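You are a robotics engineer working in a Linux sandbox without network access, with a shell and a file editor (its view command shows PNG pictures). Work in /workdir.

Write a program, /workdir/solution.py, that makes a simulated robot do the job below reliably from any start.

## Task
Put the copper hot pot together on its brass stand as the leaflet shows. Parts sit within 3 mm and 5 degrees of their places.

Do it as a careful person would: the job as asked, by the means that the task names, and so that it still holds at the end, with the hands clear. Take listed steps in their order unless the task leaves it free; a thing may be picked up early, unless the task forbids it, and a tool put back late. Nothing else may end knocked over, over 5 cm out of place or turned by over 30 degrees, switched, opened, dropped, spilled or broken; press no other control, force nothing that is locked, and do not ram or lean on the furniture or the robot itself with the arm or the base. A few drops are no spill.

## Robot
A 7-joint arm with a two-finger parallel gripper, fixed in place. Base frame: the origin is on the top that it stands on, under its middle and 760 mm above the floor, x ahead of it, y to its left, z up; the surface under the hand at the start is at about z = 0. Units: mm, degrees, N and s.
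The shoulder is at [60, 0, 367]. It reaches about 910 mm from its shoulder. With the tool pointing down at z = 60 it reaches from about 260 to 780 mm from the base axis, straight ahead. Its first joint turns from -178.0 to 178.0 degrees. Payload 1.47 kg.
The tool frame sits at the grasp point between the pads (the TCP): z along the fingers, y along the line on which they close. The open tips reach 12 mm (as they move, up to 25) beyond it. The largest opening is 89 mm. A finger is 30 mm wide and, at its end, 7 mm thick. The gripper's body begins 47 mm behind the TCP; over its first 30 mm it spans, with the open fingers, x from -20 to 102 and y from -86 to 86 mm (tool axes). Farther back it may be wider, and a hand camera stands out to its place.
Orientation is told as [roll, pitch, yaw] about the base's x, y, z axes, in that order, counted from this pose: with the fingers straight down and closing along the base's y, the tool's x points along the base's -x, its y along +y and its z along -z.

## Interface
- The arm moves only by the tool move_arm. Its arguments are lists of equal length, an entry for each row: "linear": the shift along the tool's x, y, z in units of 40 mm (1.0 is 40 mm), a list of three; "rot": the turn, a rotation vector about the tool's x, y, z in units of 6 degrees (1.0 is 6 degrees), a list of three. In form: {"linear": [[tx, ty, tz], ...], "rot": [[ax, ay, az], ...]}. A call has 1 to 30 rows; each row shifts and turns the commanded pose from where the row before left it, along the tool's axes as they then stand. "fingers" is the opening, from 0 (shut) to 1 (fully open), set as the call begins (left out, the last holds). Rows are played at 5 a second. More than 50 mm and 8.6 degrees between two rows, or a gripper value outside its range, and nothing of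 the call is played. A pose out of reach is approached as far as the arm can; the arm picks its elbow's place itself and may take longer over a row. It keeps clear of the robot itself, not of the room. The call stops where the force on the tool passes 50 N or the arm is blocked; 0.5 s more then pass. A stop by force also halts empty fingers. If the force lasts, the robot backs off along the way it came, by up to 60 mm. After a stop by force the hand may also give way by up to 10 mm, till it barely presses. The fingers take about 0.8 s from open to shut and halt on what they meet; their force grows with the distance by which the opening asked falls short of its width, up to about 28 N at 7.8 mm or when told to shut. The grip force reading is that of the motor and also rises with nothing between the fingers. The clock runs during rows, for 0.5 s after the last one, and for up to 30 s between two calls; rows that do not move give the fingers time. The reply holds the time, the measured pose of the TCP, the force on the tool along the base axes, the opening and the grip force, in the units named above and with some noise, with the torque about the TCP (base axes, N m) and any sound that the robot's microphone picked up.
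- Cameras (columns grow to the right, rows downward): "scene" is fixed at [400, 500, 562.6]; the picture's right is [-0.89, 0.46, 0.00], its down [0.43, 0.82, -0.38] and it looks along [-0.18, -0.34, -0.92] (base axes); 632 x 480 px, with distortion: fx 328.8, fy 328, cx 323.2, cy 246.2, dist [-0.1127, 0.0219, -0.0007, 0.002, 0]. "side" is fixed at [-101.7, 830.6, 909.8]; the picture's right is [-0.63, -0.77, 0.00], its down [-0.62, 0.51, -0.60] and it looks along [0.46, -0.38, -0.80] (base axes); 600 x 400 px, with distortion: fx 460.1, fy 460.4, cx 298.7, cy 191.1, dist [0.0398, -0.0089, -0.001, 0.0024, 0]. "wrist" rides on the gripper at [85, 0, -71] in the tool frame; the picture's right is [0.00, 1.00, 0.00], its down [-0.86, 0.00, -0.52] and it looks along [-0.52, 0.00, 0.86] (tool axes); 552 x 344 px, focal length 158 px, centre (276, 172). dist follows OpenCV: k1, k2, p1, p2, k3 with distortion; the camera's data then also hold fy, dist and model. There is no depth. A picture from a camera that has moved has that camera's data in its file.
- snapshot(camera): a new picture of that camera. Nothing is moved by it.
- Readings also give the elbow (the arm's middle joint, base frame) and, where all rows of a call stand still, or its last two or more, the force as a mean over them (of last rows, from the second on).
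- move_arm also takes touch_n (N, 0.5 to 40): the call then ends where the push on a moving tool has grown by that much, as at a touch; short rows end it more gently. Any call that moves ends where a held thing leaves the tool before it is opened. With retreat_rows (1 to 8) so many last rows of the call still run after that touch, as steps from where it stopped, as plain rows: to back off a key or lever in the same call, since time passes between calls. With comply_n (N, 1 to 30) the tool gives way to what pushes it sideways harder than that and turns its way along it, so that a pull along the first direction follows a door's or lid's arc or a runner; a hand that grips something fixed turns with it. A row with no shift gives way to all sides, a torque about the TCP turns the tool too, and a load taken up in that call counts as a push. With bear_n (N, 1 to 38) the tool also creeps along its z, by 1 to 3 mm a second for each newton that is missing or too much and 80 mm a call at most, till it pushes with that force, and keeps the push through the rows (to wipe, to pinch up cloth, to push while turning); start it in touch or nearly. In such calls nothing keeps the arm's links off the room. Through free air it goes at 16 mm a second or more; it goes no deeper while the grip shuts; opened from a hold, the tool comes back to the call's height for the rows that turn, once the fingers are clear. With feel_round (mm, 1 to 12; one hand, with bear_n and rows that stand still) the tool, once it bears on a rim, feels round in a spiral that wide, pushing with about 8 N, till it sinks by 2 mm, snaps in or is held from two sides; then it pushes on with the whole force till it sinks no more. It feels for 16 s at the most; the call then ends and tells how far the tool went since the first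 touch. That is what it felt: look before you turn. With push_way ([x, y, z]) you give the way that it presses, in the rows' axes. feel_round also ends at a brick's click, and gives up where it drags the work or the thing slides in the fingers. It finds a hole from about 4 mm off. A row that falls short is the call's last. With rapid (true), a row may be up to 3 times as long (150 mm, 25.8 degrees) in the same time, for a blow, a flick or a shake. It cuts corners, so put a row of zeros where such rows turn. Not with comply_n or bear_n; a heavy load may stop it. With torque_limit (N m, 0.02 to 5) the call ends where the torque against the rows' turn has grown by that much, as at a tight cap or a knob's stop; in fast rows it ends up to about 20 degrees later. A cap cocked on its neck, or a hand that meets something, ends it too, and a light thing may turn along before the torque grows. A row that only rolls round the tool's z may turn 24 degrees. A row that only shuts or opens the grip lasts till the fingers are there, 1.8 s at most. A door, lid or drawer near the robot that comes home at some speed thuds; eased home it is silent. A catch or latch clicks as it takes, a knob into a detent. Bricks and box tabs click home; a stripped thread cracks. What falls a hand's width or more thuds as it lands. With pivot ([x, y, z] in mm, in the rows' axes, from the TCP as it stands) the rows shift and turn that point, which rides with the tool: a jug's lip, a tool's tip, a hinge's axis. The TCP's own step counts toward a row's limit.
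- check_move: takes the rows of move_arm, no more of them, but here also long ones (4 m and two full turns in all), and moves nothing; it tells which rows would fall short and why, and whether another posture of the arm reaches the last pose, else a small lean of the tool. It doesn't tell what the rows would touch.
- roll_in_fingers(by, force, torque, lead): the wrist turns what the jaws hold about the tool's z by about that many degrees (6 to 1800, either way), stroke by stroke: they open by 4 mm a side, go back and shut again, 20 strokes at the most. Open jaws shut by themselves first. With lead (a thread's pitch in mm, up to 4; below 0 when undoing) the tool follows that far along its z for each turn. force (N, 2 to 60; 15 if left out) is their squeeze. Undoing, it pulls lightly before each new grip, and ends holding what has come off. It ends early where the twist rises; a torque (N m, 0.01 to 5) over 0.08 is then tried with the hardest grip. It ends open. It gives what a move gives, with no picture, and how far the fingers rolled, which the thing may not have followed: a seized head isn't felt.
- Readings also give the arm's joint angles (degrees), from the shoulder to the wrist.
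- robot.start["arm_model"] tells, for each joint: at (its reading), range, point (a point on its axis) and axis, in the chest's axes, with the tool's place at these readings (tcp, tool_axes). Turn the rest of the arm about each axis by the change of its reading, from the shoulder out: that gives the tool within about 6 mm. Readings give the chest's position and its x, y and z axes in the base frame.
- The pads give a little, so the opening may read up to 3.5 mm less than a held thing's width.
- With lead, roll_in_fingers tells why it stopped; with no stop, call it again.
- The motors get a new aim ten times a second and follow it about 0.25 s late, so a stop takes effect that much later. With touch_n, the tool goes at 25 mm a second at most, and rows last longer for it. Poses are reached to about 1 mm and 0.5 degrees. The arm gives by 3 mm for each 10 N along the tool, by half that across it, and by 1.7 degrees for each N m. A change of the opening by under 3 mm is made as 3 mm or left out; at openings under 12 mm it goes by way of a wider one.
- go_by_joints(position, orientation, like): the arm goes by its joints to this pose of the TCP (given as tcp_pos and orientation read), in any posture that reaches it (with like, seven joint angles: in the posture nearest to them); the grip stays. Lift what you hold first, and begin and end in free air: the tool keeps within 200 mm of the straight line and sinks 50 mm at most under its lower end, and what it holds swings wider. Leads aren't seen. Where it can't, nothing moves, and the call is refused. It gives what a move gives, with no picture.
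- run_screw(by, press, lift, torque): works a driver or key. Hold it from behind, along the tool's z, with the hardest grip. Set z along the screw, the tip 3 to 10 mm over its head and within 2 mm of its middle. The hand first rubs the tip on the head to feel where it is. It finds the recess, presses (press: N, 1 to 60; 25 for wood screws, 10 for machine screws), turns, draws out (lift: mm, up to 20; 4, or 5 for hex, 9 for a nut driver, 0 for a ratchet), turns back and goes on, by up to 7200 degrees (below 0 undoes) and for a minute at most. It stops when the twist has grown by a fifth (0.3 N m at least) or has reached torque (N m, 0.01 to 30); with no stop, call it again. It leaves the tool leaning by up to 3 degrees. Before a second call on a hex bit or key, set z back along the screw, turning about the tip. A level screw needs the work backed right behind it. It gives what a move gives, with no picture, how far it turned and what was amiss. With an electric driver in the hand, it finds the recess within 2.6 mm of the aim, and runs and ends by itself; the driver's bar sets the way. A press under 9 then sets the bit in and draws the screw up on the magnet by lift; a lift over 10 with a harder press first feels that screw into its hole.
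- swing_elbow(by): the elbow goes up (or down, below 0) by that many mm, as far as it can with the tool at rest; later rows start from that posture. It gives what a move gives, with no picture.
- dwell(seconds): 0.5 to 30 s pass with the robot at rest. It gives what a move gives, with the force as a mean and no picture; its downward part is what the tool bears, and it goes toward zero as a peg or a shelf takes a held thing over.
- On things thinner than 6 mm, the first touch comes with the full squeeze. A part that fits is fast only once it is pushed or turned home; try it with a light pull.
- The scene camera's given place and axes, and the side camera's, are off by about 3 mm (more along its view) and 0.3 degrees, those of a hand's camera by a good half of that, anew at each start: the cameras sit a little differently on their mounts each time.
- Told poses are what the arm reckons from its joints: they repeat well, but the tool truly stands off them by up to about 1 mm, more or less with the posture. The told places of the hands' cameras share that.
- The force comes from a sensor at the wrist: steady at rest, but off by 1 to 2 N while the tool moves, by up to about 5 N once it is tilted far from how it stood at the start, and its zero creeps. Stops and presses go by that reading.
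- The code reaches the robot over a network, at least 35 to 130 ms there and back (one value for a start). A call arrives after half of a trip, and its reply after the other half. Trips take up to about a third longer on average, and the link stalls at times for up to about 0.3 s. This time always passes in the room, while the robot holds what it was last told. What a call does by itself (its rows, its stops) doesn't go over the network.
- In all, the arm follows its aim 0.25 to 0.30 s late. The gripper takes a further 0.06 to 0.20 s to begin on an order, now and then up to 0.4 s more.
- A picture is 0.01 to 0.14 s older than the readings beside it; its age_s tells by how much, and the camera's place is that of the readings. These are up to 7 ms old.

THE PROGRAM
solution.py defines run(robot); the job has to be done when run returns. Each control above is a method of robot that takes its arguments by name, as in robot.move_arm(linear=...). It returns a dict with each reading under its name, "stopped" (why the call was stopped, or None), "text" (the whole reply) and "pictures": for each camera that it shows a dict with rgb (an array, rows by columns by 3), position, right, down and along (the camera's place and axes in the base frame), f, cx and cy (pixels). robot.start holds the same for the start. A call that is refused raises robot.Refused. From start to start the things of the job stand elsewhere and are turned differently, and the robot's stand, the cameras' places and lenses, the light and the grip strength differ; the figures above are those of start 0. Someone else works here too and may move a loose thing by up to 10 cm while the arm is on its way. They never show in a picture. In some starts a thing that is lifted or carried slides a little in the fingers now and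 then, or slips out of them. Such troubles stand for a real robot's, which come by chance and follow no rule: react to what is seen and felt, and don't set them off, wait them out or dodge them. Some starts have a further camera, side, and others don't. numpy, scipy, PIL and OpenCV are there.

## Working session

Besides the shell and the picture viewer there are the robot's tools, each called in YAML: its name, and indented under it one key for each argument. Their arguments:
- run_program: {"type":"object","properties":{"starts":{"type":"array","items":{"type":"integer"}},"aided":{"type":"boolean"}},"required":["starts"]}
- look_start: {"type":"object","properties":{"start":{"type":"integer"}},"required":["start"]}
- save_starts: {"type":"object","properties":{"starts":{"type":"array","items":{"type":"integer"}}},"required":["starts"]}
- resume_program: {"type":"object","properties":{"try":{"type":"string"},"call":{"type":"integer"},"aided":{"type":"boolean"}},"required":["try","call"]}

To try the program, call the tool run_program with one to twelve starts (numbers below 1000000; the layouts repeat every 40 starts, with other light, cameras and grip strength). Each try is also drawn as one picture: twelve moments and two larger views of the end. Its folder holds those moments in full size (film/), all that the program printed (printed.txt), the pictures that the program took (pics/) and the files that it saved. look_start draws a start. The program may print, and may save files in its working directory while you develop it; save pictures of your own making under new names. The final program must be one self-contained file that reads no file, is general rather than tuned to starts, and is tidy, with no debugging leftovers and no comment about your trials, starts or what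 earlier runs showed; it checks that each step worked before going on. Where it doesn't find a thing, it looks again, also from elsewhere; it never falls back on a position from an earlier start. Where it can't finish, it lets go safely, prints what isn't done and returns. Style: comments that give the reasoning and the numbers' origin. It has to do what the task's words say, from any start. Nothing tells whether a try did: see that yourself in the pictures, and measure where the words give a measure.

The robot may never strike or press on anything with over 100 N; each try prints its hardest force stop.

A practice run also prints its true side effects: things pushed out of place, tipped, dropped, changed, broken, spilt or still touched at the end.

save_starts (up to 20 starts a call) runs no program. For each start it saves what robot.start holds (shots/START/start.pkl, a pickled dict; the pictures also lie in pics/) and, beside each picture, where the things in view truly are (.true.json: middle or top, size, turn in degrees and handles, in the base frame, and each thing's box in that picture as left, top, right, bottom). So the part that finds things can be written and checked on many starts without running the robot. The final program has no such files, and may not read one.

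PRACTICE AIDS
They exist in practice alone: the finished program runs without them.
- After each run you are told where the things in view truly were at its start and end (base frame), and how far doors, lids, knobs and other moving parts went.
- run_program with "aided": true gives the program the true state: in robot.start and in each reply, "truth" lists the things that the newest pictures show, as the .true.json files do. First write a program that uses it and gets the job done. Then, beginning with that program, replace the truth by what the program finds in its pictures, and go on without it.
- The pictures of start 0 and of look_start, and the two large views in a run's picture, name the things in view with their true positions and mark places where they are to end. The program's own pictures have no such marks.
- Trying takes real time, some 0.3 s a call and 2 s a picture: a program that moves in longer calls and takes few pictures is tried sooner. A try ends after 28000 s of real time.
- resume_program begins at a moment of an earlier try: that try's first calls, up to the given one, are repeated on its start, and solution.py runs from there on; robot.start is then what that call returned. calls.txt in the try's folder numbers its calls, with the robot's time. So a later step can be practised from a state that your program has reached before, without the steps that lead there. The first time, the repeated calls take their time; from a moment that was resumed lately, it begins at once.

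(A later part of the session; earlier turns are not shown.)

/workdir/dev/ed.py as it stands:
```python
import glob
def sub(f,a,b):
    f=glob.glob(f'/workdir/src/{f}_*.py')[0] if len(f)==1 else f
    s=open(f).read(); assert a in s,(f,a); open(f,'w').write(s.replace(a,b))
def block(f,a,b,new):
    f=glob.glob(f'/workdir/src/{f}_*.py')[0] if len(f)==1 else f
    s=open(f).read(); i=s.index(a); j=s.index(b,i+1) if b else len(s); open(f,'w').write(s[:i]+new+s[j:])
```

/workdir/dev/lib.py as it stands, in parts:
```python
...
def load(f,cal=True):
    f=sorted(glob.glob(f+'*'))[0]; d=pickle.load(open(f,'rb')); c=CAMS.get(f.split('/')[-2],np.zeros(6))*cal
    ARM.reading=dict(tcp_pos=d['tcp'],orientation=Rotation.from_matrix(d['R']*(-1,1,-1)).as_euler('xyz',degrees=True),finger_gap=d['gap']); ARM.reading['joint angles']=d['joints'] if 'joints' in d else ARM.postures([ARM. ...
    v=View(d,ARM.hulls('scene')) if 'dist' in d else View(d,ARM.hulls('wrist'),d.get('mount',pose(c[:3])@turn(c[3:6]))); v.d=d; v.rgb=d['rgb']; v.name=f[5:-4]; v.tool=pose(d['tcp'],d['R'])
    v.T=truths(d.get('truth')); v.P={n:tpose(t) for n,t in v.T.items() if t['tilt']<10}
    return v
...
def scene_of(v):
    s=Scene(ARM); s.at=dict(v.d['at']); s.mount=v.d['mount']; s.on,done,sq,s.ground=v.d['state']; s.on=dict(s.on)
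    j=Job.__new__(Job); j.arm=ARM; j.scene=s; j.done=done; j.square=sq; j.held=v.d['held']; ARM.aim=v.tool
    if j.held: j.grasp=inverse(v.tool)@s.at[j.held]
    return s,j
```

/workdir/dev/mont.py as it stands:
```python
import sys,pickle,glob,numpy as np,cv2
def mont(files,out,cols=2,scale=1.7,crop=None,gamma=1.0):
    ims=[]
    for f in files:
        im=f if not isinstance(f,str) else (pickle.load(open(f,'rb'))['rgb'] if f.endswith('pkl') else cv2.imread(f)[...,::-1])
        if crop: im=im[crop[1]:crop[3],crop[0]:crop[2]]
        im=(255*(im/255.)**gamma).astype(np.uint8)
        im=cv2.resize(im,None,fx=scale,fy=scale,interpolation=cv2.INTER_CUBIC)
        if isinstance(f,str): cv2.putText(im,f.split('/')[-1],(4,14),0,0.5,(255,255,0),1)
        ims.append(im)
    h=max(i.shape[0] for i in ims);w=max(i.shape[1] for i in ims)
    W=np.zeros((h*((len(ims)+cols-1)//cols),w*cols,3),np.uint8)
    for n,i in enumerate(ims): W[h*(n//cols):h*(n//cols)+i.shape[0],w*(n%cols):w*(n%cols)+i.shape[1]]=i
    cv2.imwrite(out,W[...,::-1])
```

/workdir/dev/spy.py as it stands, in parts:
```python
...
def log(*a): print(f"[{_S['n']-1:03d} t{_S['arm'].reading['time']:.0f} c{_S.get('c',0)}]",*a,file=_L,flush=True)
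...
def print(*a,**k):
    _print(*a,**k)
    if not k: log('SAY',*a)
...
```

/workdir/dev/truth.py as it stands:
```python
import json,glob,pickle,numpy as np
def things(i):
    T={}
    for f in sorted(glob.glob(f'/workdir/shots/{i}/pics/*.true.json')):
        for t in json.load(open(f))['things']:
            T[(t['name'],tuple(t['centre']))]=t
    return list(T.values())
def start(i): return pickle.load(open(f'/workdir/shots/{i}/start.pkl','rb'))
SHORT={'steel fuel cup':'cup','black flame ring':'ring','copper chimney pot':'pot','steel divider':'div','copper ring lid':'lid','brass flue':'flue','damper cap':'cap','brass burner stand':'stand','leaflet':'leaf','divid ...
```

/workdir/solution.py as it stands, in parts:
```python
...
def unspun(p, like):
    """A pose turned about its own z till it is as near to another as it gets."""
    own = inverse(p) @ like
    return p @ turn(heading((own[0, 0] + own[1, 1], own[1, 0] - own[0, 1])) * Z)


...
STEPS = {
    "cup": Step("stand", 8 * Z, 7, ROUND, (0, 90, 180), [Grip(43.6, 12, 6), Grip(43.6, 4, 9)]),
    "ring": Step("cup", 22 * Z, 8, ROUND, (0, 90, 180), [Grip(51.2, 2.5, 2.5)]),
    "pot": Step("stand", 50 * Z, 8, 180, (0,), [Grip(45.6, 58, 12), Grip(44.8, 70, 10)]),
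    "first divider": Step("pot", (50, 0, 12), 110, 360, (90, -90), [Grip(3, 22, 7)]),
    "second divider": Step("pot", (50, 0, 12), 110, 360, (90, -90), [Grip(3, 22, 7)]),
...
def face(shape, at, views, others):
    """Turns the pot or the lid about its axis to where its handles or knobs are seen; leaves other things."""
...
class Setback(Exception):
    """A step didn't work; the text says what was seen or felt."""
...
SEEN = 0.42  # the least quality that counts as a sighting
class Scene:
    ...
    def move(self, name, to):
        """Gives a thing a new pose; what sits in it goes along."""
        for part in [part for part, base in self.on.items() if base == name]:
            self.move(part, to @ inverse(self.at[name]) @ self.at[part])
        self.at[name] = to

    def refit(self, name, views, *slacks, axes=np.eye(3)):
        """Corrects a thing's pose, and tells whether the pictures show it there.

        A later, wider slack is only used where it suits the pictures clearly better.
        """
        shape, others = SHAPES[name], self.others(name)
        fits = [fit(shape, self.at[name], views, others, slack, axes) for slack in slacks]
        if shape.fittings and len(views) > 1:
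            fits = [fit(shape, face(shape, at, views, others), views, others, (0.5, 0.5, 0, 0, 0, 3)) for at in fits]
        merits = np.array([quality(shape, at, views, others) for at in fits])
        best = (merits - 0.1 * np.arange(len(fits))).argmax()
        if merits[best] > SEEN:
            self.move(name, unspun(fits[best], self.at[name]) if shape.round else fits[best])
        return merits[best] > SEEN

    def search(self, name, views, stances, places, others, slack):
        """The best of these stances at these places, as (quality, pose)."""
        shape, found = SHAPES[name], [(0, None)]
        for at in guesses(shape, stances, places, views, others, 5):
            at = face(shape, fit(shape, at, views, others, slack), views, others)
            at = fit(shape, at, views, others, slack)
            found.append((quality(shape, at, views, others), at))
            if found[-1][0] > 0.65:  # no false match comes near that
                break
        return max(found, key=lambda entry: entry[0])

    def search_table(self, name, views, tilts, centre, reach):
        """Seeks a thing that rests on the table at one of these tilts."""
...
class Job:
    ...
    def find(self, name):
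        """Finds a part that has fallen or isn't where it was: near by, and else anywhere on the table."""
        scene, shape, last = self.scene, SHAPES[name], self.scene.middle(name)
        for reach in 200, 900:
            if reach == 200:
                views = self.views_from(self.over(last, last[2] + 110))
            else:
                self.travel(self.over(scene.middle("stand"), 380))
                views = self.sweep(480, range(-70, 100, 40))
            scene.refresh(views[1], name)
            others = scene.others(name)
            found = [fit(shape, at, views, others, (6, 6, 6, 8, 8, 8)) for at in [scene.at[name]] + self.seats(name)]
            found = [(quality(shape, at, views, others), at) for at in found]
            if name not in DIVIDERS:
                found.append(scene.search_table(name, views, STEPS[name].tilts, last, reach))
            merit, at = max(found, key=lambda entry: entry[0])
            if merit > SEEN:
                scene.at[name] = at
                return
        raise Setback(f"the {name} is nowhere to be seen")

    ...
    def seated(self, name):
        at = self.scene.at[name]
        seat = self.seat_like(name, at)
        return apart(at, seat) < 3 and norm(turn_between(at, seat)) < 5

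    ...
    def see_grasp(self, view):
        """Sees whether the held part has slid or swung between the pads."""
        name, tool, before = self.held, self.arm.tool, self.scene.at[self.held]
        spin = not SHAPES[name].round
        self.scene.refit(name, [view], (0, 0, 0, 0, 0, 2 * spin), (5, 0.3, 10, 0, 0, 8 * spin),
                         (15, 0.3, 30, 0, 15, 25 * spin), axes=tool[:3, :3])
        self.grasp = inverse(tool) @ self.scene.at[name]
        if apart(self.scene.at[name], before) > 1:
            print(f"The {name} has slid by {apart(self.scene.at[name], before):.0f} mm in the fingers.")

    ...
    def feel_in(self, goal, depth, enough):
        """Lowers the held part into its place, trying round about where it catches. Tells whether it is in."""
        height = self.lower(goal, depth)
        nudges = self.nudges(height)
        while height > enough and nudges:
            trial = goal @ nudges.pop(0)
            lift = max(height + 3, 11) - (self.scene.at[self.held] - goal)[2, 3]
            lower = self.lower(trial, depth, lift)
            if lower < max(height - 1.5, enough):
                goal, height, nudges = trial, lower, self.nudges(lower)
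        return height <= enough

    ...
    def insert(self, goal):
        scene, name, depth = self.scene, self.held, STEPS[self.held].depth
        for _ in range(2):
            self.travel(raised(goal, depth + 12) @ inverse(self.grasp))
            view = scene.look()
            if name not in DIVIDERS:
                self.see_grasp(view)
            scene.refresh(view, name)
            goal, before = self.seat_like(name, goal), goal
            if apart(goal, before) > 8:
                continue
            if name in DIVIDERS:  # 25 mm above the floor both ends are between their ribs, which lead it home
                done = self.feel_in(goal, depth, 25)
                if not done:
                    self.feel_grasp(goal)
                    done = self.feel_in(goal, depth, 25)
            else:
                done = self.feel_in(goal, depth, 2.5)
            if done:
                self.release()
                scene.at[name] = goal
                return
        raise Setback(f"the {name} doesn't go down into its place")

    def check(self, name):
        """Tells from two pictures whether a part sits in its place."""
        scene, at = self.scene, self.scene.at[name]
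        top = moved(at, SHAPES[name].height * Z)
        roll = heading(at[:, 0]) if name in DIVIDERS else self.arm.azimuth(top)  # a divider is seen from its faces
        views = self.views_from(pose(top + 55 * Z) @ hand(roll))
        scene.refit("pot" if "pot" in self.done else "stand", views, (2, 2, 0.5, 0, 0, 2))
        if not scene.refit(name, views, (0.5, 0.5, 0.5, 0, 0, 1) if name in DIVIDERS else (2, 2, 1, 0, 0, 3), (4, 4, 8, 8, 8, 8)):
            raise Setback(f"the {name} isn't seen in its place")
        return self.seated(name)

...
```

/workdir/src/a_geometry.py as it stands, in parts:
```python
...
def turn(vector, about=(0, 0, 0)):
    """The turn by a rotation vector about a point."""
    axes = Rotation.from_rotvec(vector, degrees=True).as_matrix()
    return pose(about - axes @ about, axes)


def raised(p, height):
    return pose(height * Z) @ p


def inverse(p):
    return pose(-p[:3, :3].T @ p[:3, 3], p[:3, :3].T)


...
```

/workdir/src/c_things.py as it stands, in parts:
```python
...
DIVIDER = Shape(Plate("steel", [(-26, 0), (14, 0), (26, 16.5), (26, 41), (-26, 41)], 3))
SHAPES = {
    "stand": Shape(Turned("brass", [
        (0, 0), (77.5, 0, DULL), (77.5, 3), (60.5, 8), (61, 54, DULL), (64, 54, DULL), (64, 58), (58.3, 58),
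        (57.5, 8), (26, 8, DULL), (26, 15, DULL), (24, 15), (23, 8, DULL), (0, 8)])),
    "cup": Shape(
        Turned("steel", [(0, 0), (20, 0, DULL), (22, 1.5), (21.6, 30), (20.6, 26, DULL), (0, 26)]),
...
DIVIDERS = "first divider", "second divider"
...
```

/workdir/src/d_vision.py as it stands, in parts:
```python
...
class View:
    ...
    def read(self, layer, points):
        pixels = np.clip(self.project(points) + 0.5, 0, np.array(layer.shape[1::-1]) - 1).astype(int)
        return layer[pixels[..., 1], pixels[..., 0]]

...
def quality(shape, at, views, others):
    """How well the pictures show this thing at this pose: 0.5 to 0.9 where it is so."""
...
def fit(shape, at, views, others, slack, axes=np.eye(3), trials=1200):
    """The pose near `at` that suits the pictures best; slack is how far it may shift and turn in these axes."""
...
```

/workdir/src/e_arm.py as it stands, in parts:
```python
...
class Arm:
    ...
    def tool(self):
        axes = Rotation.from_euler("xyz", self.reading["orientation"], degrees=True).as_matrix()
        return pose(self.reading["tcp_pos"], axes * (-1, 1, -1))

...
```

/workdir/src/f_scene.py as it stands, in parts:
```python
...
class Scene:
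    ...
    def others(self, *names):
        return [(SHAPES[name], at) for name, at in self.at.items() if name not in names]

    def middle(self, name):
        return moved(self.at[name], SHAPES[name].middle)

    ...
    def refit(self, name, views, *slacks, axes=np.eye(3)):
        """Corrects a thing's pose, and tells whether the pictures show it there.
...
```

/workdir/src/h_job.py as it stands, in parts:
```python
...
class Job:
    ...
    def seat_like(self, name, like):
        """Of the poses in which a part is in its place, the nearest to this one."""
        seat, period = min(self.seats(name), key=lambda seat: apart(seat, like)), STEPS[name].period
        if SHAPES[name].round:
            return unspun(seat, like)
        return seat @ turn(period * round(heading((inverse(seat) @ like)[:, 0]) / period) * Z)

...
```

```bash
cd /workdir && cat > dev/t4.py <<'E'
from lib import *
for f in sorted(glob.glob(f'runs/{sys.argv[1]}/v_*_insert.pkl')):
    v=load(f); n=v.d['held']
    if not n or n in DIVIDERS: continue
    i=int(f.split('v_')[1][:3]); 
    g=[x for x in sorted(glob.glob(f.split('v_')[0]+'v_*_take.pkl')) if x<f][-1]; v0=load(g)
    out=[]
    for w in v0,v:
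        s,j=scene_of(w); at=w.tool@inverse(v.tool)@v.d['at'][n]; o=s.others(n); sh=SHAPES[n]
        p=fit(sh,at,[w],o,(5,0.3,10,0,0,8*(not sh.round)),w.tool[:3,:3])
        out+=[f"{quality(sh,at,[w],o):.2f} {quality(sh,p,[w],o):.2f}",np.round((p-at)[:3,3]@w.tool[:3,:3],1)]
    t=v.T.get(n)
    print(f[5:-11],n,*out,'true',t and np.round((t['centre']-s.middle(n))@v.tool[:3,:3],1))
E
python dev/t4.py '019*'
```

```text
019_start10/v_013 cup 0.60 0.67 [-2.9  0.   0.8] 0.77 0.82 [-0.3 -0.2 -0.6] true [-0.   0.9 -1.1]
019_start10/v_020 ring 0.72 0.71 [-0.4 -0.   0.2] 0.61 0.59 [-0.1 -0.6 -0.1] true [0.5 0.7 0.1]
019_start10/v_027 pot 0.79 0.79 [-0.3 -0.   0.2] 0.75 0.76 [-0.1  0.1  0.1] true [0.9 1.4 1. ]
019_start10/v_048 lid 0.80 0.84 [-0.6  0.5  1.4] 0.46 0.75 [-1.9  0.7  5.2] true [-1.3  1.3  5.6]
019_start10/v_058 flue 0.75 0.79 [-1.6  0.   0.8] 0.52 0.61 [-0.8  0.2  0.2] true [-0.7  1.5  1.2]
019_start10/v_077 cap 0.46 0.46 [-0.5 -0.1 -0. ] 0.36 0.34 [ 2.3 -0.  -2.4] true [-0.7  0.6  1. ]
019_start13/v_017 cup 0.75 0.77 [-1.5  0.   0.7] 0.74 0.74 [-0.3 -0.1 -0.4] true [ 0.9 -1.3 -0.6]
019_start13/v_024 ring 0.66 0.69 [-1.3  0.1  0.8] 0.70 0.70 [-0.9  0.1  0.9] true [ 0.2 -1.4  0.8]
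019_start13/v_031 pot 0.80 0.82 [-0.4  0.1  0.2] 0.76 0.79 [-0.4 -0.2  2. ] true [ 0.1 -0.8  1.6]
019_start24/v_013 cup 0.70 0.71 [-1.7 -0.1  1. ] 0.75 0.80 [-0.9 -0.2  0.1] true [0.1 0.1 0.2]
019_start24/v_020 ring 0.68 0.70 [-1.2 -0.   0.9] 0.61 0.67 [-1.7 -0.2  0.9] true [-0.7  0.7  0.7]
019_start24/v_027 pot 0.74 0.75 [0.2 0.  0.2] 0.45 0.75 [ 0.6 -0.   7.6] true [0.3 0.6 7.6]
019_start27/v_013 cup 0.70 0.74 [-1.4 -0.1  0. ] 0.79 0.84 [-0.6 -0.2 -0.8] true [-1.   0.7 -0.2]
019_start27/v_024 ring 0.64 0.68 [-1.6  0.   0.7] 0.67 0.69 [-1.4 -0.3  0.9] true [ 0.4  0.6 -0.4]
019_start27/v_031 pot 0.81 0.82 [-0.1 -0.   0.1] 0.76 0.78 [-0.3 -0.   0.2] true [-0.4  0.6  1.1]
019_start3/v_013 cup 0.58 0.65 [-1.1 -0.3 -0.2] 0.67 0.75 [ 4.8 -0.4 -4.2] true [ 2.7 -0.7 -3.1]
019_start3/v_020 ring 0.53 0.55 [-0.9 -0.1  0.2] 0.58 0.61 [-0.9  0.5  0.4] true [-1.1  0.6 -0.2]
019_start3/v_027 pot 0.75 0.78 [-0.2 -0.  -0.2] 0.67 0.71 [-0.1  0.3  0.6] true [-0.7  0.6  0.5]
019_start3/v_048 lid 0.87 0.87 [-0.1 -0.   0.2] 0.76 0.79 [0.1 0.  0.5] true [-1.  -0.5  0.7]
019_start3/v_055 flue 0.74 0.75 [-0.7 -0.   0.5] 0.62 0.63 [ 0.7 -0.3 -0.2] true [-0.2 -0.5 -0. ]
019_start3/v_062 cap 0.59 0.61 [ 0.6  0.  -1.6] 0.62 0.61 [-0.2 -0.  -1.6] true [-1.  -0.9 -0.5]
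019_start9/v_013 cup 0.77 0.75 [-6.1 -0.   6.5] 0.86 0.87 [-0.7  0.   0.1] true [-0.5  0.6 -0. ]
019_start9/v_020 ring 0.74 0.74 [-1.  0.  1.] 0.75 0.76 [-1.4  0.1  1.1] true [-0.4  0.7  0.4]
019_start9/v_027 pot 0.83 0.85 [-0.1 -0.   0.4] 0.51 0.81 [-0.  -0.   7.2] true [-0.8  0.5  6.9]
019_start9/v_054 lid 0.89 0.90 [-0.3 -0.   0.2] 0.85 0.86 [-0.2 -0.3  0.6] true [-1.5  0.3  1. ]
```

```bash
cd /workdir && grep -h -B3 "STOP.*left the tool" runs/*/log.txt | grep "take\|STOP\|HOVER" | sed 's/row [0-9]* of [0-9]*//' | cut -c1-220; cat runs/019_start*/printed.txt | grep -v "get at" | sort | uniq -c
```

```text
[017 t110 c52] take ring True q 0.72 gap 51.5 [-0.1, 0.1, 0.3]
[017 t110 c53] STOP stopped in row 8: the held thing left the tool; the commanded pose is now the measured one [595.2, 65.9, 112.8] [0.1, 0.1, 0.2]
[037 t358 c197] STOP stopped in row 3: the held thing left the tool; the commanded pose is now the measured one [561.0, 1.8, 169.6] [0.3, 0.2, -0.1]
[026 t222 c125] take pot True q 0.72 gap 44.4 [0.4, -0.1, -0.1]
[026 t222 c126] STOP stopped in row 12: the held thing left the tool; the commanded pose is now the measured one [590.4, -46.7, 167.8] [-0.4, -0.7, 0.1]
[064 t482 c201] take cap True q 0.69 gap 15.7 [0.2, -0.4, -0.1]
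[064 t482 c202] STOP stopped in row 5: the held thing left the tool; the commanded pose is now the measured one [446.8, 359.7, 62.0] [0.3, -0.6, -0.1]
[070 t519 c219] take cap True q 0.72 gap 16.0 [0.4, -0.6, 0.0]
[070 t519 c220] STOP stopped in row 10: the held thing left the tool; the commanded pose is now the measured one [479.0, 229.9, 62.3] [0.2, -0.6, -0.3]
[063 t470 c192] take flue True q 0.83 gap 42.8 [0.4, 0.1, 0.5]
[063 t470 c193] STOP stopped in row 6: the held thing left the tool; the commanded pose is now the measured one [421.6, -167.4, 139.0] [0.0, 0.0, 0.0]
      2 Setback with the cap: the held thing left the tool.
      1 Setback with the cup: something was in the hand's way.
      1 Setback with the first divider: the first divider isn't between the fingers.
      1 Setback with the flue: the held thing left the tool.
      1 Setback with the ring: something was in the hand's way.
      3 Stopped: the first divider isn't in its place after 8 tries. Not done: first divider, second divider, lid, flue, cap.
      1 Stopped: the flue isn't in its place after 8 tries. Not done: flue, cap.
      1 The flue has moved by 57 mm.
      1 The flue has moved by 68 mm.
      2 The hot pot is put together.
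      1 The lid has slid by 6 mm in the fingers.
      1 The pot has slid by 7 mm in the fingers.
      1 The pot has slid by 8 mm in the fingers.
```

```bash
cd /workdir && cat > dev/t5.py <<'E'
from lib import *
import re
for L in sorted(glob.glob(f'runs/{sys.argv[1]}/log.txt')):
    for m in re.finditer(r'\[(\d+) .*CHECK (\w+ divider)',open(L).read()):
        i,n=int(m[1]),m[2]; vs=[load(L[:-7]+f'v_{k:03d}') for k in (i-1,i)]; s,j=scene_of(vs[1])
        s.on[n]='pot'; s.refit('pot',vs,(2,2,.5,0,0,2)); o=s.others(n); at=j.seat_like(n,s.at[n])
        print(L[5:-8],i,n,[round(quality(DIVIDER,fit(DIVIDER,raised(at,h),vs,o,(1,.5,.5,0,0,1),at[:3,:3]),vs,o),2) for h in (0,4,8,12,20,30,40)],'empty',round(quality(DIVIDER,fit(DIVIDER,turn(25*Z,s.middle('pot'))@at,vs,o,(1,.5,.5,0,0,1),at[:3,:3]),vs,o),2))
E
python dev/t5.py '019*' | sed 's/np.float64//g'
```

```text
019_start10 36 first divider [(0.46), (0.44), (0.39), (0.27), (0.09), (0.26), (0.39)] empty 0.12
019_start10 43 second divider [(0.48), (0.44), (0.37), (0.27), (0.02), (0.17), (0.32)] empty 0.1
019_start13 40 first divider [(0.56), (0.49), (0.42), (0.27), (0.09), (0.22), (0.38)] empty 0.14
019_start13 53 first divider [(0.45), (0.43), (0.37), (0.24), (0.04), (0.21), (0.35)] empty 0.09
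019_start24 36 first divider [(0.52), (0.48), (0.41), (0.25), (0.03), (0.18), (0.32)] empty 0.14
019_start24 47 first divider [(0.54), (0.49), (0.4), (0.23), (0.03), (0.19), (0.35)] empty 0.1
019_start24 51 first divider [(0.54), (0.49), (0.42), (0.23), (0.02), (0.19), (0.36)] empty 0.12
019_start24 58 first divider [(0.52), (0.48), (0.42), (0.25), (0.05), (0.16), (0.34)] empty 0.09
019_start27 40 first divider [(0.53), (0.45), (0.39), (0.25), (0.03), (0.21), (0.34)] empty 0.11
019_start3 36 first divider [(0.53), (0.48), (0.38), (0.22), (0.02), (0.18), (0.34)] empty 0.14
019_start3 43 second divider [(0.47), (0.41), (0.32), (0.18), (0.05), (0.17), (0.32)] empty 0.05
019_start9 36 first divider [(0.56), (0.53), (0.44), (0.28), (0.05), (0.21), (0.38)] empty 0.09
019_start9 43 second divider [(0.53), (0.49), (0.4), (0.26), (0.01), (0.2), (0.31)] empty 0.03
019_start9 49 second divider [(0.54), (0.49), (0.42), (0.28), (0.07), (0.17), (0.32)] empty 0.14
```

```bash
cd /workdir && cat > /tmp/e.py <<'E'
import sys; sys.path.insert(0,'dev')
from ed import *
block('f','    def refit(','    def search(','''    def refit(self, name, views, *slacks, axes=np.eye(3), margin=0.1, least=SEEN):
        """Corrects a thing's pose, and tells whether the pictures show it there.

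        A later, wider slack is only used where it suits the pictures better by the margin.
        """
        shape, others = SHAPES[name], self.others(name)
        fits = [fit(shape, self.at[name], views, others, slack, axes) for slack in slacks]
        if shape.fittings and len(views) > 1:
            fits = [fit(shape, face(shape, at, views, others), views, others, (0.5, 0.5, 0, 0, 0, 3)) for at in fits]
        merits = np.array([quality(shape, at, views, others) for at in fits])
        best = (merits - margin * np.arange(len(fits))).argmax()
        if merits[best] > least:
            self.move(name, unspun(fits[best], self.at[name]) if shape.round else fits[best])
        return merits[best] > least

''')
sub('h','''(15, 0.3, 30, 0, 15, 25 * spin), axes=tool[:3, :3])''','''(15, 0.3, 30, 0, 15, 25 * spin), axes=tool[:3, :3], margin=0.06)''')
sub('h','''                found.append(scene.search_table(name, views, STEPS[name].tilts, last, reach))''','''                found += [scene.search_table(name, views, [angle], last, reach) for angle in STEPS[name].tilts]''')
sub('h','''            if lower < max(height - 1.5, enough):''','''            if lower < max(height - (1.5 if self.held in DIVIDERS else 0.5), enough):''')
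sub('h','''done = self.feel_in(goal, depth, 2.5)''','''done = self.feel_in(goal, depth, 1.8)''')
block('h','''        if not scene.refit(name, views, (0.5, 0.5, 0.5, 0, 0, 1) if''','''        return self.seated(name)''','''        if name in DIVIDERS:  # between its ribs it can only stand too high; it mirrors the pot, so it shows faintly
            choices = [raised(self.seat_like(name, at), height) for height in range(0, 45, 6)]
            scene.at[name] = max(choices, key=lambda choice: quality(DIVIDER, choice, views, scene.others(name)))
            seen = scene.refit(name, views, (0.5, 0.5, 0, 0, 0, 1), least=0.3)
        else:
            seen = scene.refit(name, views, (2, 2, 1, 0, 0, 3), (4, 4, 8, 8, 8, 8), margin=0.06)
        if not seen:
            raise Setback(f"the {name} isn't seen in its place")
''')
E
python /tmp/e.py && cat src/*.py dev/spy.py > solution.py
```

```text
(no output)
```

run_program:
  starts: [15,16,17,18,19,20,21,22,23,25]
  aided: true

```text
start 15: the program ran to its end; ended at 504 s after 211 calls; force stops 0; side effects: none; picture: runs/020_start15/film.png
truly, at the start (base frame, mm): steel fuel cup middle [441.0, 556.0, 15.0], turned 27.0 degrees; black flame ring middle [559.0, 574.0, 10.0], turned 50.0 degrees; copper chimney pot middle [516.0, 390.0, 56.0], turned 172.0 degrees; steel divider middle [156.0, 623.0, 27.0], turned -6.0 degrees; steel divider middle [151.0, 576.0, 27.0], turned 174.0 degrees; copper ring lid middle [1.0, 413.0, 19.0], turned -169.0 degrees; brass flue middle [233.0, 313.0, 33.0], turned 5.0 degrees; damper cap middle [67.0, 622.0, 15.0], turned 157.0 degrees; divider rack middle [153.0, 599.0, 9.0], turned 174.0 degrees; brass burner stand middle [296.0, 454.0, 29.0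], turned 175.0 degrees
truly, at the end (base frame, mm): steel fuel cup middle [295.0, 454.0, 23.0], turned 38.0 degrees; black flame ring middle [295.0, 455.0, 40.0], turned 75.0 degrees; copper chimney pot middle [296.0, 453.0, 106.0], turned 174.0 degrees; steel divider middle [346.0, 448.0, 83.0], turned -5.0 degrees; steel divider middle [245.0, 458.0, 83.0], turned 174.0 degrees; copper ring lid middle [295.0, 453.0, 123.0], turned 175.0 degrees; brass flue middle [295.0, 454.0, 183.0], turned 14.0 degrees; damper cap middle [296.0, 454.0, 223.0], turned 137.0 degrees; brass burner stand middle [296.0, 454.0, 29.0], turned 175.0 degrees; divider rack middle [153.0, 596.0, 9.0], turned 173.0 degrees; leaflet middle [440.0, 146.0, 133.0], turned 177.0 degrees
The hot pot is put together.

start 16: the program ran to its end; ended at 493 s after 204 calls; force stops 0; side effects: none; picture: runs/020_start16/film.png
truly, at the start (base frame, mm): steel fuel cup middle [563.0, -452.0, 15.0], turned 56.0 degrees; black flame ring middle [522.0, -608.0, 10.0], turned -144.0 degrees; copper chimney pot middle [335.0, -601.0, 56.0], turned 93.0 degrees; steel divider middle [567.0, -252.0, 27.0], turned -126.0 degrees; steel divider middle [528.0, -223.0, 27.0], turned 54.0 degrees; copper ring lid middle [376.0, -103.0, 19.0], turned 96.0 degrees; brass flue middle [513.0, -61.0, 33.0], turned -13.0 degrees; damper cap middle [514.0, 53.0, 15.0], turned 170.0 degrees; divider rack middle [547.0, -238.0, 9.0], turned 54.0 degrees; brass burner stand middle [404.0, -346.0, 29.0], turned 85.0 degrees
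truly, at the end (base frame, mm): steel fuel cup middle [404.0, -346.0, 23.0], turned 51.0 degrees; black flame ring middle [404.0, -346.0, 40.0], turned -134.0 degrees; copper chimney pot middle [405.0, -347.0, 106.0], turned 84.0 degrees; steel divider middle [400.0, -396.0, 83.0], turned -96.0 degrees; steel divider middle [410.0, -296.0, 83.0], turned 84.0 degrees; copper ring lid middle [405.0, -347.0, 123.0], turned 83.0 degrees; brass flue middle [404.0, -346.0, 183.0], turned -51.0 degrees; damper cap middle [404.0, -346.0, 223.0], turned 120.0 degrees; brass burner stand middle [404.0, -346.0, 29.0], turned 85.0 degrees; divider rack middle [545.0, -236.0, 9.0], turned 54.0 degrees
The cap has slid by 3 mm in the fingers.
The hot pot is put together.

start 17: the program ran to its end; ended at 950 s after 417 calls; force stops 0; side effects: none; picture: runs/020_start17/film.png
truly, at the start (base frame, mm): steel fuel cup middle [603.0, -244.0, 15.0], turned 87.0 degrees; black flame ring middle [590.0, -437.0, 10.0], turned -166.0 degrees; copper chimney pot middle [409.0, -551.0, 56.0], turned 37.0 degrees; steel divider middle [609.0, -142.0, 27.0], turned -92.0 degrees; steel divider middle [561.0, -140.0, 27.0], turned 88.0 degrees; copper ring lid middle [363.0, -43.0, 19.0], turned 37.0 degrees; brass flue middle [527.0, -3.0, 33.0], turned 80.0 degrees; damper cap middle [631.0, 8.0, 15.0], turned -174.0 degrees; leaflet middle [154.0, -437.0, 133.0], turned 92.0 degrees; brass burner stand middle [454.0, -296.0, 29.0], turned 85.0 degrees
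truly, at the end (base frame, mm): steel fuel cup middle [454.0, -296.0, 23.0], turned 78.0 degrees; black flame ring middle [455.0, -296.0, 40.0], turned -156.0 degrees; copper chimney pot middle [454.0, -296.0, 106.0], turned 85.0 degrees; steel divider middle [450.0, -346.0, 83.0], turned -95.0 degrees; steel divider middle [458.0, -247.0, 83.0], turned 85.0 degrees; copper ring lid middle [454.0, -296.0, 123.0], turned 86.0 degrees; brass flue middle [453.0, -297.0, 183.0], turned 44.0 degrees; damper cap middle [631.0, 8.0, 15.0], turned -174.0 degrees; brass burner stand middle [454.0, -296.0, 29.0], turned 85.0 degrees; divider rack middle [583.0, -141.0, 9.0], turned 88.0 degrees; leaflet middle [154.0, -437.0, 133.0], turned 92.0 degrees
Setback with the cup: the cup isn't between the fingers.
Setback with the cup: the hand can't get at the cup.
The cup has slid by 6 mm in the fingers.
The pot has slid by 1 mm in the fingers.
Setback with the flue: the flue isn't seen in its place.
Setback with the flue: the flue isn't where it was.
Setback with the flue: the flue isn't where it was.
Setback with the flue: the flue isn't where it was.
Setback with the flue: the flue isn't where it was.
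Setback with the flue: the flue isn't where it was.
Setback with the flue: the flue isn't where it was.
Setback with the flue: the flue isn't where it was.
Stopped: the flue isn't in its place after 8 tries. Not done: flue, cap.

start 18: the program ran to its end; ended at 606 s after 261 calls; force stops 0; side effects: none; picture: runs/020_start18/film.png
truly, at the start (base frame, mm): steel fuel cup middle [848.0, 58.0, 15.0], turned -18.0 degrees; black flame ring middle [743.0, 198.0, 10.0], turned 159.0 degrees; copper chimney pot middle [736.0, -63.0, 56.0], turned 49.0 degrees; steel divider middle [589.0, 336.0, 27.0], turned -34.0 degrees; steel divider middle [562.0, 296.0, 27.0], turned 146.0 degrees; copper ring lid middle [426.0, 215.0, 19.0], turned 142.0 degrees; brass flue middle [343.0, 427.0, 33.0], turned 118.0 degrees; damper cap middle [440.0, 410.0, 15.0], turned 36.0 degrees; brass burner stand middle [601.0, 112.0, 29.0], turned 130.0 degrees; leaflet middle [379.0, -206.0, 133.0], turned 144.0 degrees; divider rack middle [575.0, 316.0, 9.0], turned 146.0 degrees
truly, at the end (base frame, mm): steel fuel cup middle [602.0, 112.0, 23.0], turned -22.0 degrees; black flame ring middle [602.0, 112.0, 40.0], turned 153.0 degrees; copper chimney pot middle [602.0, 112.0, 106.0], turned 130.0 degrees; steel divider middle [570.0, 150.0, 83.0], turned 130.0 degrees; steel divider middle [634.0, 75.0, 83.0], turned -50.0 degrees; copper ring lid middle [602.0, 113.0, 123.0], turned 130.0 degrees; brass flue middle [602.0, 113.0, 183.0], turned 68.0 degrees; damper cap middle [602.0, 113.0, 223.0], turned 1.0 degrees; brass burner stand middle [601.0, 112.0, 29.0], turned 130.0 degrees; divider rack middle [576.0, 317.0, 9.0], turned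 146.0 degrees
The cup has slid by 2 mm in the fingers.
The hot pot is put together.

start 19: the program ran to its end; ended at 525 s after 219 calls; force stops 0; side effects: none; picture: runs/020_start19/film.png
truly, at the start (base frame, mm): steel fuel cup middle [379.0, 651.0, 15.0], turned -82.0 degrees; black flame ring middle [539.0, 639.0, 10.0], turned 12.0 degrees; copper chimney pot middle [559.0, 447.0, 56.0], turned -95.0 degrees; steel divider middle [221.0, 594.0, 27.0], turned -11.0 degrees; steel divider middle [212.0, 547.0, 27.0], turned 169.0 degrees; copper ring lid middle [31.0, 422.0, 19.0], turned 120.0 degrees; brass flue middle [112.0, 685.0, 33.0], turned 36.0 degrees; damper cap middle [37.0, 644.0, 15.0], turned -169.0 degrees
truly, at the end (base frame, mm): steel fuel cup middle [347.0, 504.0, 23.0], turned -88.0 degrees; black flame ring middle [347.0, 505.0, 40.0], turned 21.0 degrees; copper chimney pot middle [346.0, 505.0, 106.0], turned -6.0 degrees; steel divider middle [396.0, 500.0, 83.0], turned -6.0 degrees; steel divider middle [297.0, 510.0, 83.0], turned 175.0 degrees; copper ring lid middle [347.0, 505.0, 123.0], turned 174.0 degrees; brass flue middle [346.0, 506.0, 183.0], turned 0.0 degrees; damper cap middle [346.0, 506.0, 223.0], turned 156.0 degrees; brass burner stand middle [346.0, 504.0, 29.0], turned 175.0 degrees; divider rack middle [216.0, 571.0, 9.0], turned 169.0 degrees
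The pot has slid by 2 mm in the fingers.
The lid has slid by 2 mm in the fingers.
The hot pot is put together.

start 20: the program ran to its end; ended at 525 s after 224 calls; force stops 0; side effects: none; picture: runs/020_start20/film.png
truly, at the start (base frame, mm): steel fuel cup middle [747.0, 168.0, 15.0], turned -164.0 degrees; black flame ring middle [820.0, 15.0, 10.0], turned 9.0 degrees; copper chimney pot middle [704.0, -99.0, 56.0], turned -142.0 degrees; steel divider middle [671.0, 286.0, 27.0], turned -69.0 degrees; steel divider middle [626.0, 269.0, 27.0], turned 111.0 degrees; copper ring lid middle [412.0, 229.0, 19.0], turned 113.0 degrees; brass flue middle [446.0, 515.0, 33.0], turned -117.0 degrees; damper cap middle [540.0, 403.0, 15.0], turned 118.0 degrees; leaflet middle [385.0, -197.0, 133.0], turned 141.0 degrees
truly, at the end (base frame, mm): steel fuel cup middle [602.0, 112.0, 23.0], turned -153.0 degrees; black flame ring middle [602.0, 112.0, 40.0], turned 19.0 degrees; copper chimney pot middle [601.0, 113.0, 106.0], turned -51.0 degrees; steel divider middle [633.0, 74.0, 83.0], turned -51.0 degrees; steel divider middle [570.0, 151.0, 83.0], turned 128.0 degrees; copper ring lid middle [602.0, 112.0, 123.0], turned 129.0 degrees; brass flue middle [602.0, 112.0, 183.0], turned -171.0 degrees; damper cap middle [601.0, 112.0, 223.0], turned 84.0 degrees; brass burner stand middle [601.0, 112.0, 29.0], turned 130.0 degrees; divider rack middle [645.0, 276.0, 9.0], turned 112.0 degrees
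The flue has slid by 1 mm in the fingers.
The hot pot is put together.

start 21: the program ran to its end; ended at 815 s after 372 calls; force stops 0; side effects: none; picture: runs/020_start21/film.png
truly, at the start (base frame, mm): steel fuel cup middle [669.0, 129.0, 15.0], turned -105.0 degrees; black flame ring middle [787.0, -48.0, 10.0], turned -63.0 degrees; copper chimney pot middle [640.0, -159.0, 56.0], turned 39.0 degrees; steel divider middle [558.0, 255.0, 27.0], turned -48.0 degrees; steel divider middle [522.0, 223.0, 27.0], turned 132.0 degrees; copper ring lid middle [277.0, 184.0, 19.0], turned 118.0 degrees; brass flue middle [415.0, 266.0, 33.0], turned 134.0 degrees; damper cap middle [356.0, 351.0, 15.0], turned 139.0 degrees; divider rack middle [540.0, 239.0, 9.0], turned 132.0 degrees; brass burner stand middle [530.0, 41.0, 29.0], turned 130.0 degrees
truly, at the end (base frame, mm): steel fuel cup middle [531.0, 41.0, 23.0], turned -107.0 degrees; black flame ring middle [531.0, 41.0, 40.0], turned -65.0 degrees; copper chimney pot middle [530.0, 40.0, 106.0], turned 130.0 degrees; steel divider middle [498.0, 78.0, 83.0], turned 130.0 degrees; steel divider middle [562.0, 2.0, 83.0], turned -49.0 degrees; copper ring lid middle [530.0, 40.0, 123.0], turned 131.0 degrees; brass flue middle [530.0, 40.0, 183.0], turned 117.0 degrees; damper cap middle [531.0, 40.0, 223.0], turned 104.0 degrees; brass burner stand middle [530.0, 41.0, 29.0], turned 130.0 degrees; divider rack middle [539.0, 238.0, 9.0], turned 132.0 degrees; leaflet middle [374.0, -269.0, 133.0], turned 131.0 degrees
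Setback with the cup: the cup doesn't go down into its place.
Setback with the ring: the held thing left the tool.
The pot has moved by 63 mm.
The pot has slid by 2 mm in the fingers.
The hot pot is put together.

start 22: the program ran to its end; ended at 574 s after 232 calls; force stops 0; side effects: none; picture: runs/020_start22/film.png
truly, at the start (base frame, mm): steel fuel cup middle [484.0, 588.0, 15.0], turned 95.0 degrees; black flame ring middle [570.0, 631.0, 10.0], turned 174.0 degrees; copper chimney pot middle [596.0, 460.0, 56.0], turned -90.0 degrees; steel divider middle [241.0, 668.0, 27.0], turned -3.0 degrees; steel divider middle [239.0, 620.0, 27.0], turned 177.0 degrees; copper ring lid middle [98.0, 417.0, 19.0], turned 49.0 degrees; brass flue middle [120.0, 691.0, 33.0], turned -144.0 degrees; damper cap middle [41.0, 590.0, 15.0], turned -171.0 degrees; leaflet middle [463.0, 117.0, 133.0], turned 157.0 degrees
truly, at the end (base frame, mm): steel fuel cup middle [347.0, 504.0, 23.0], turned 91.0 degrees; black flame ring middle [347.0, 505.0, 40.0], turned -177.0 degrees; copper chimney pot middle [346.0, 503.0, 106.0], turned -5.0 degrees; steel divider middle [296.0, 508.0, 83.0], turned 175.0 degrees; steel divider middle [396.0, 499.0, 83.0], turned -5.0 degrees; copper ring lid middle [347.0, 503.0, 123.0], turned -5.0 degrees; brass flue middle [347.0, 503.0, 183.0], turned -180.0 degrees; damper cap middle [348.0, 503.0, 223.0], turned 154.0 degrees; brass burner stand middle [346.0, 504.0, 29.0], turned 175.0 degrees; divider rack middle [240.0, 640.0, 9.0], turned 177.0 degrees
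Setback with the cup: the cup isn't between the fingers.
The cup has slid by 1 mm in the fingers.
The pot has slid by 1 mm in the fingers.
The hot pot is put together.

start 23: the program ran to its end; ended at 512 s after 212 calls; force stops 0; side effects: none; picture: runs/020_start23/film.png
truly, at the start (base frame, mm): steel fuel cup middle [631.0, 164.0, 15.0], turned 15.0 degrees; black flame ring middle [741.0, 36.0, 10.0], turned -87.0 degrees; copper chimney pot middle [685.0, -174.0, 56.0], turned 135.0 degrees; steel divider middle [516.0, 254.0, 27.0], turned -58.0 degrees; steel divider middle [475.0, 228.0, 27.0], turned 122.0 degrees; copper ring lid middle [292.0, 152.0, 19.0], turned 133.0 degrees; brass flue middle [393.0, 282.0, 33.0], turned 20.0 degrees; damper cap middle [345.0, 414.0, 15.0], turned -10.0 degrees; leaflet middle [332.0, -275.0, 133.0], turned 111.0 degrees; brass burner stand middle [530.0, 41.0, 29.0], turned 130.0 degrees
truly, at the end (base frame, mm): steel fuel cup middle [530.0, 42.0, 23.0], turned 11.0 degrees; black flame ring middle [531.0, 42.0, 40.0], turned -152.0 degrees; copper chimney pot middle [531.0, 41.0, 106.0], turned 129.0 degrees; steel divider middle [562.0, 2.0, 83.0], turned -51.0 degrees; steel divider middle [499.0, 80.0, 83.0], turned 130.0 degrees; copper ring lid middle [531.0, 41.0, 123.0], turned 128.0 degrees; brass flue middle [532.0, 41.0, 183.0], turned -17.0 degrees; damper cap middle [532.0, 41.0, 223.0], turned -60.0 degrees; brass burner stand middle [530.0, 41.0, 29.0], turned 130.0 degrees; divider rack middle [496.0, 241.0, 9.0], turned 122.0 degrees
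The hot pot is put together.

start 25: the program ran to its end; ended at 940 s after 376 calls; force stops 0; side effects: none; picture: runs/020_start25/film.png
truly, at the start (base frame, mm): steel fuel cup middle [632.0, 137.0, 15.0], turned 127.0 degrees; black flame ring middle [585.0, -115.0, 10.0], turned 16.0 degrees; copper chimney pot middle [721.0, -215.0, 56.0], turned 51.0 degrees; steel divider middle [494.0, 227.0, 27.0], turned -68.0 degrees; steel divider middle [449.0, 209.0, 27.0], turned 112.0 degrees; copper ring lid middle [301.0, 144.0, 19.0], turned 141.0 degrees; brass flue middle [357.0, 355.0, 33.0], turned 39.0 degrees; damper cap middle [418.0, 433.0, 15.0], turned 80.0 degrees; divider rack middle [471.0, 218.0, 9.0], turned 112.0 degrees
truly, at the end (base frame, mm): steel fuel cup middle [531.0, 41.0, 23.0], turned 123.0 degrees; black flame ring middle [532.0, 41.0, 40.0], turned 10.0 degrees; copper chimney pot middle [530.0, 41.0, 106.0], turned 130.0 degrees; steel divider middle [562.0, 3.0, 83.0], turned -50.0 degrees; steel divider middle [498.0, 80.0, 83.0], turned 131.0 degrees; copper ring lid middle [531.0, 41.0, 123.0], turned 129.0 degrees; brass flue middle [530.0, 41.0, 183.0], turned 3.0 degrees; damper cap middle [418.0, 433.0, 15.0], turned 80.0 degrees; brass burner stand middle [530.0, 41.0, 29.0], turned 130.0 degrees; divider rack middle [469.0, 217.0, 9.0], turned 113.0 degrees; leaflet middle [387.0, -271.0, 133.0], turned 134.0 degrees
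Setback with the flue: the flue isn't seen in its place.
Setback with the flue: the flue isn't seen in its place.
Setback with the flue: the flue isn't seen in its place.
Setback with the flue: the flue isn't seen in its place.
Setback with the flue: the flue isn't seen in its place.
Setback with the flue: the flue isn't seen in its place.
Setback with the flue: the flue isn't seen in its place.
Setback with the flue: the flue isn't seen in its place.
Stopped: the flue isn't in its place after 8 tries. Not done: flue, cap.
```

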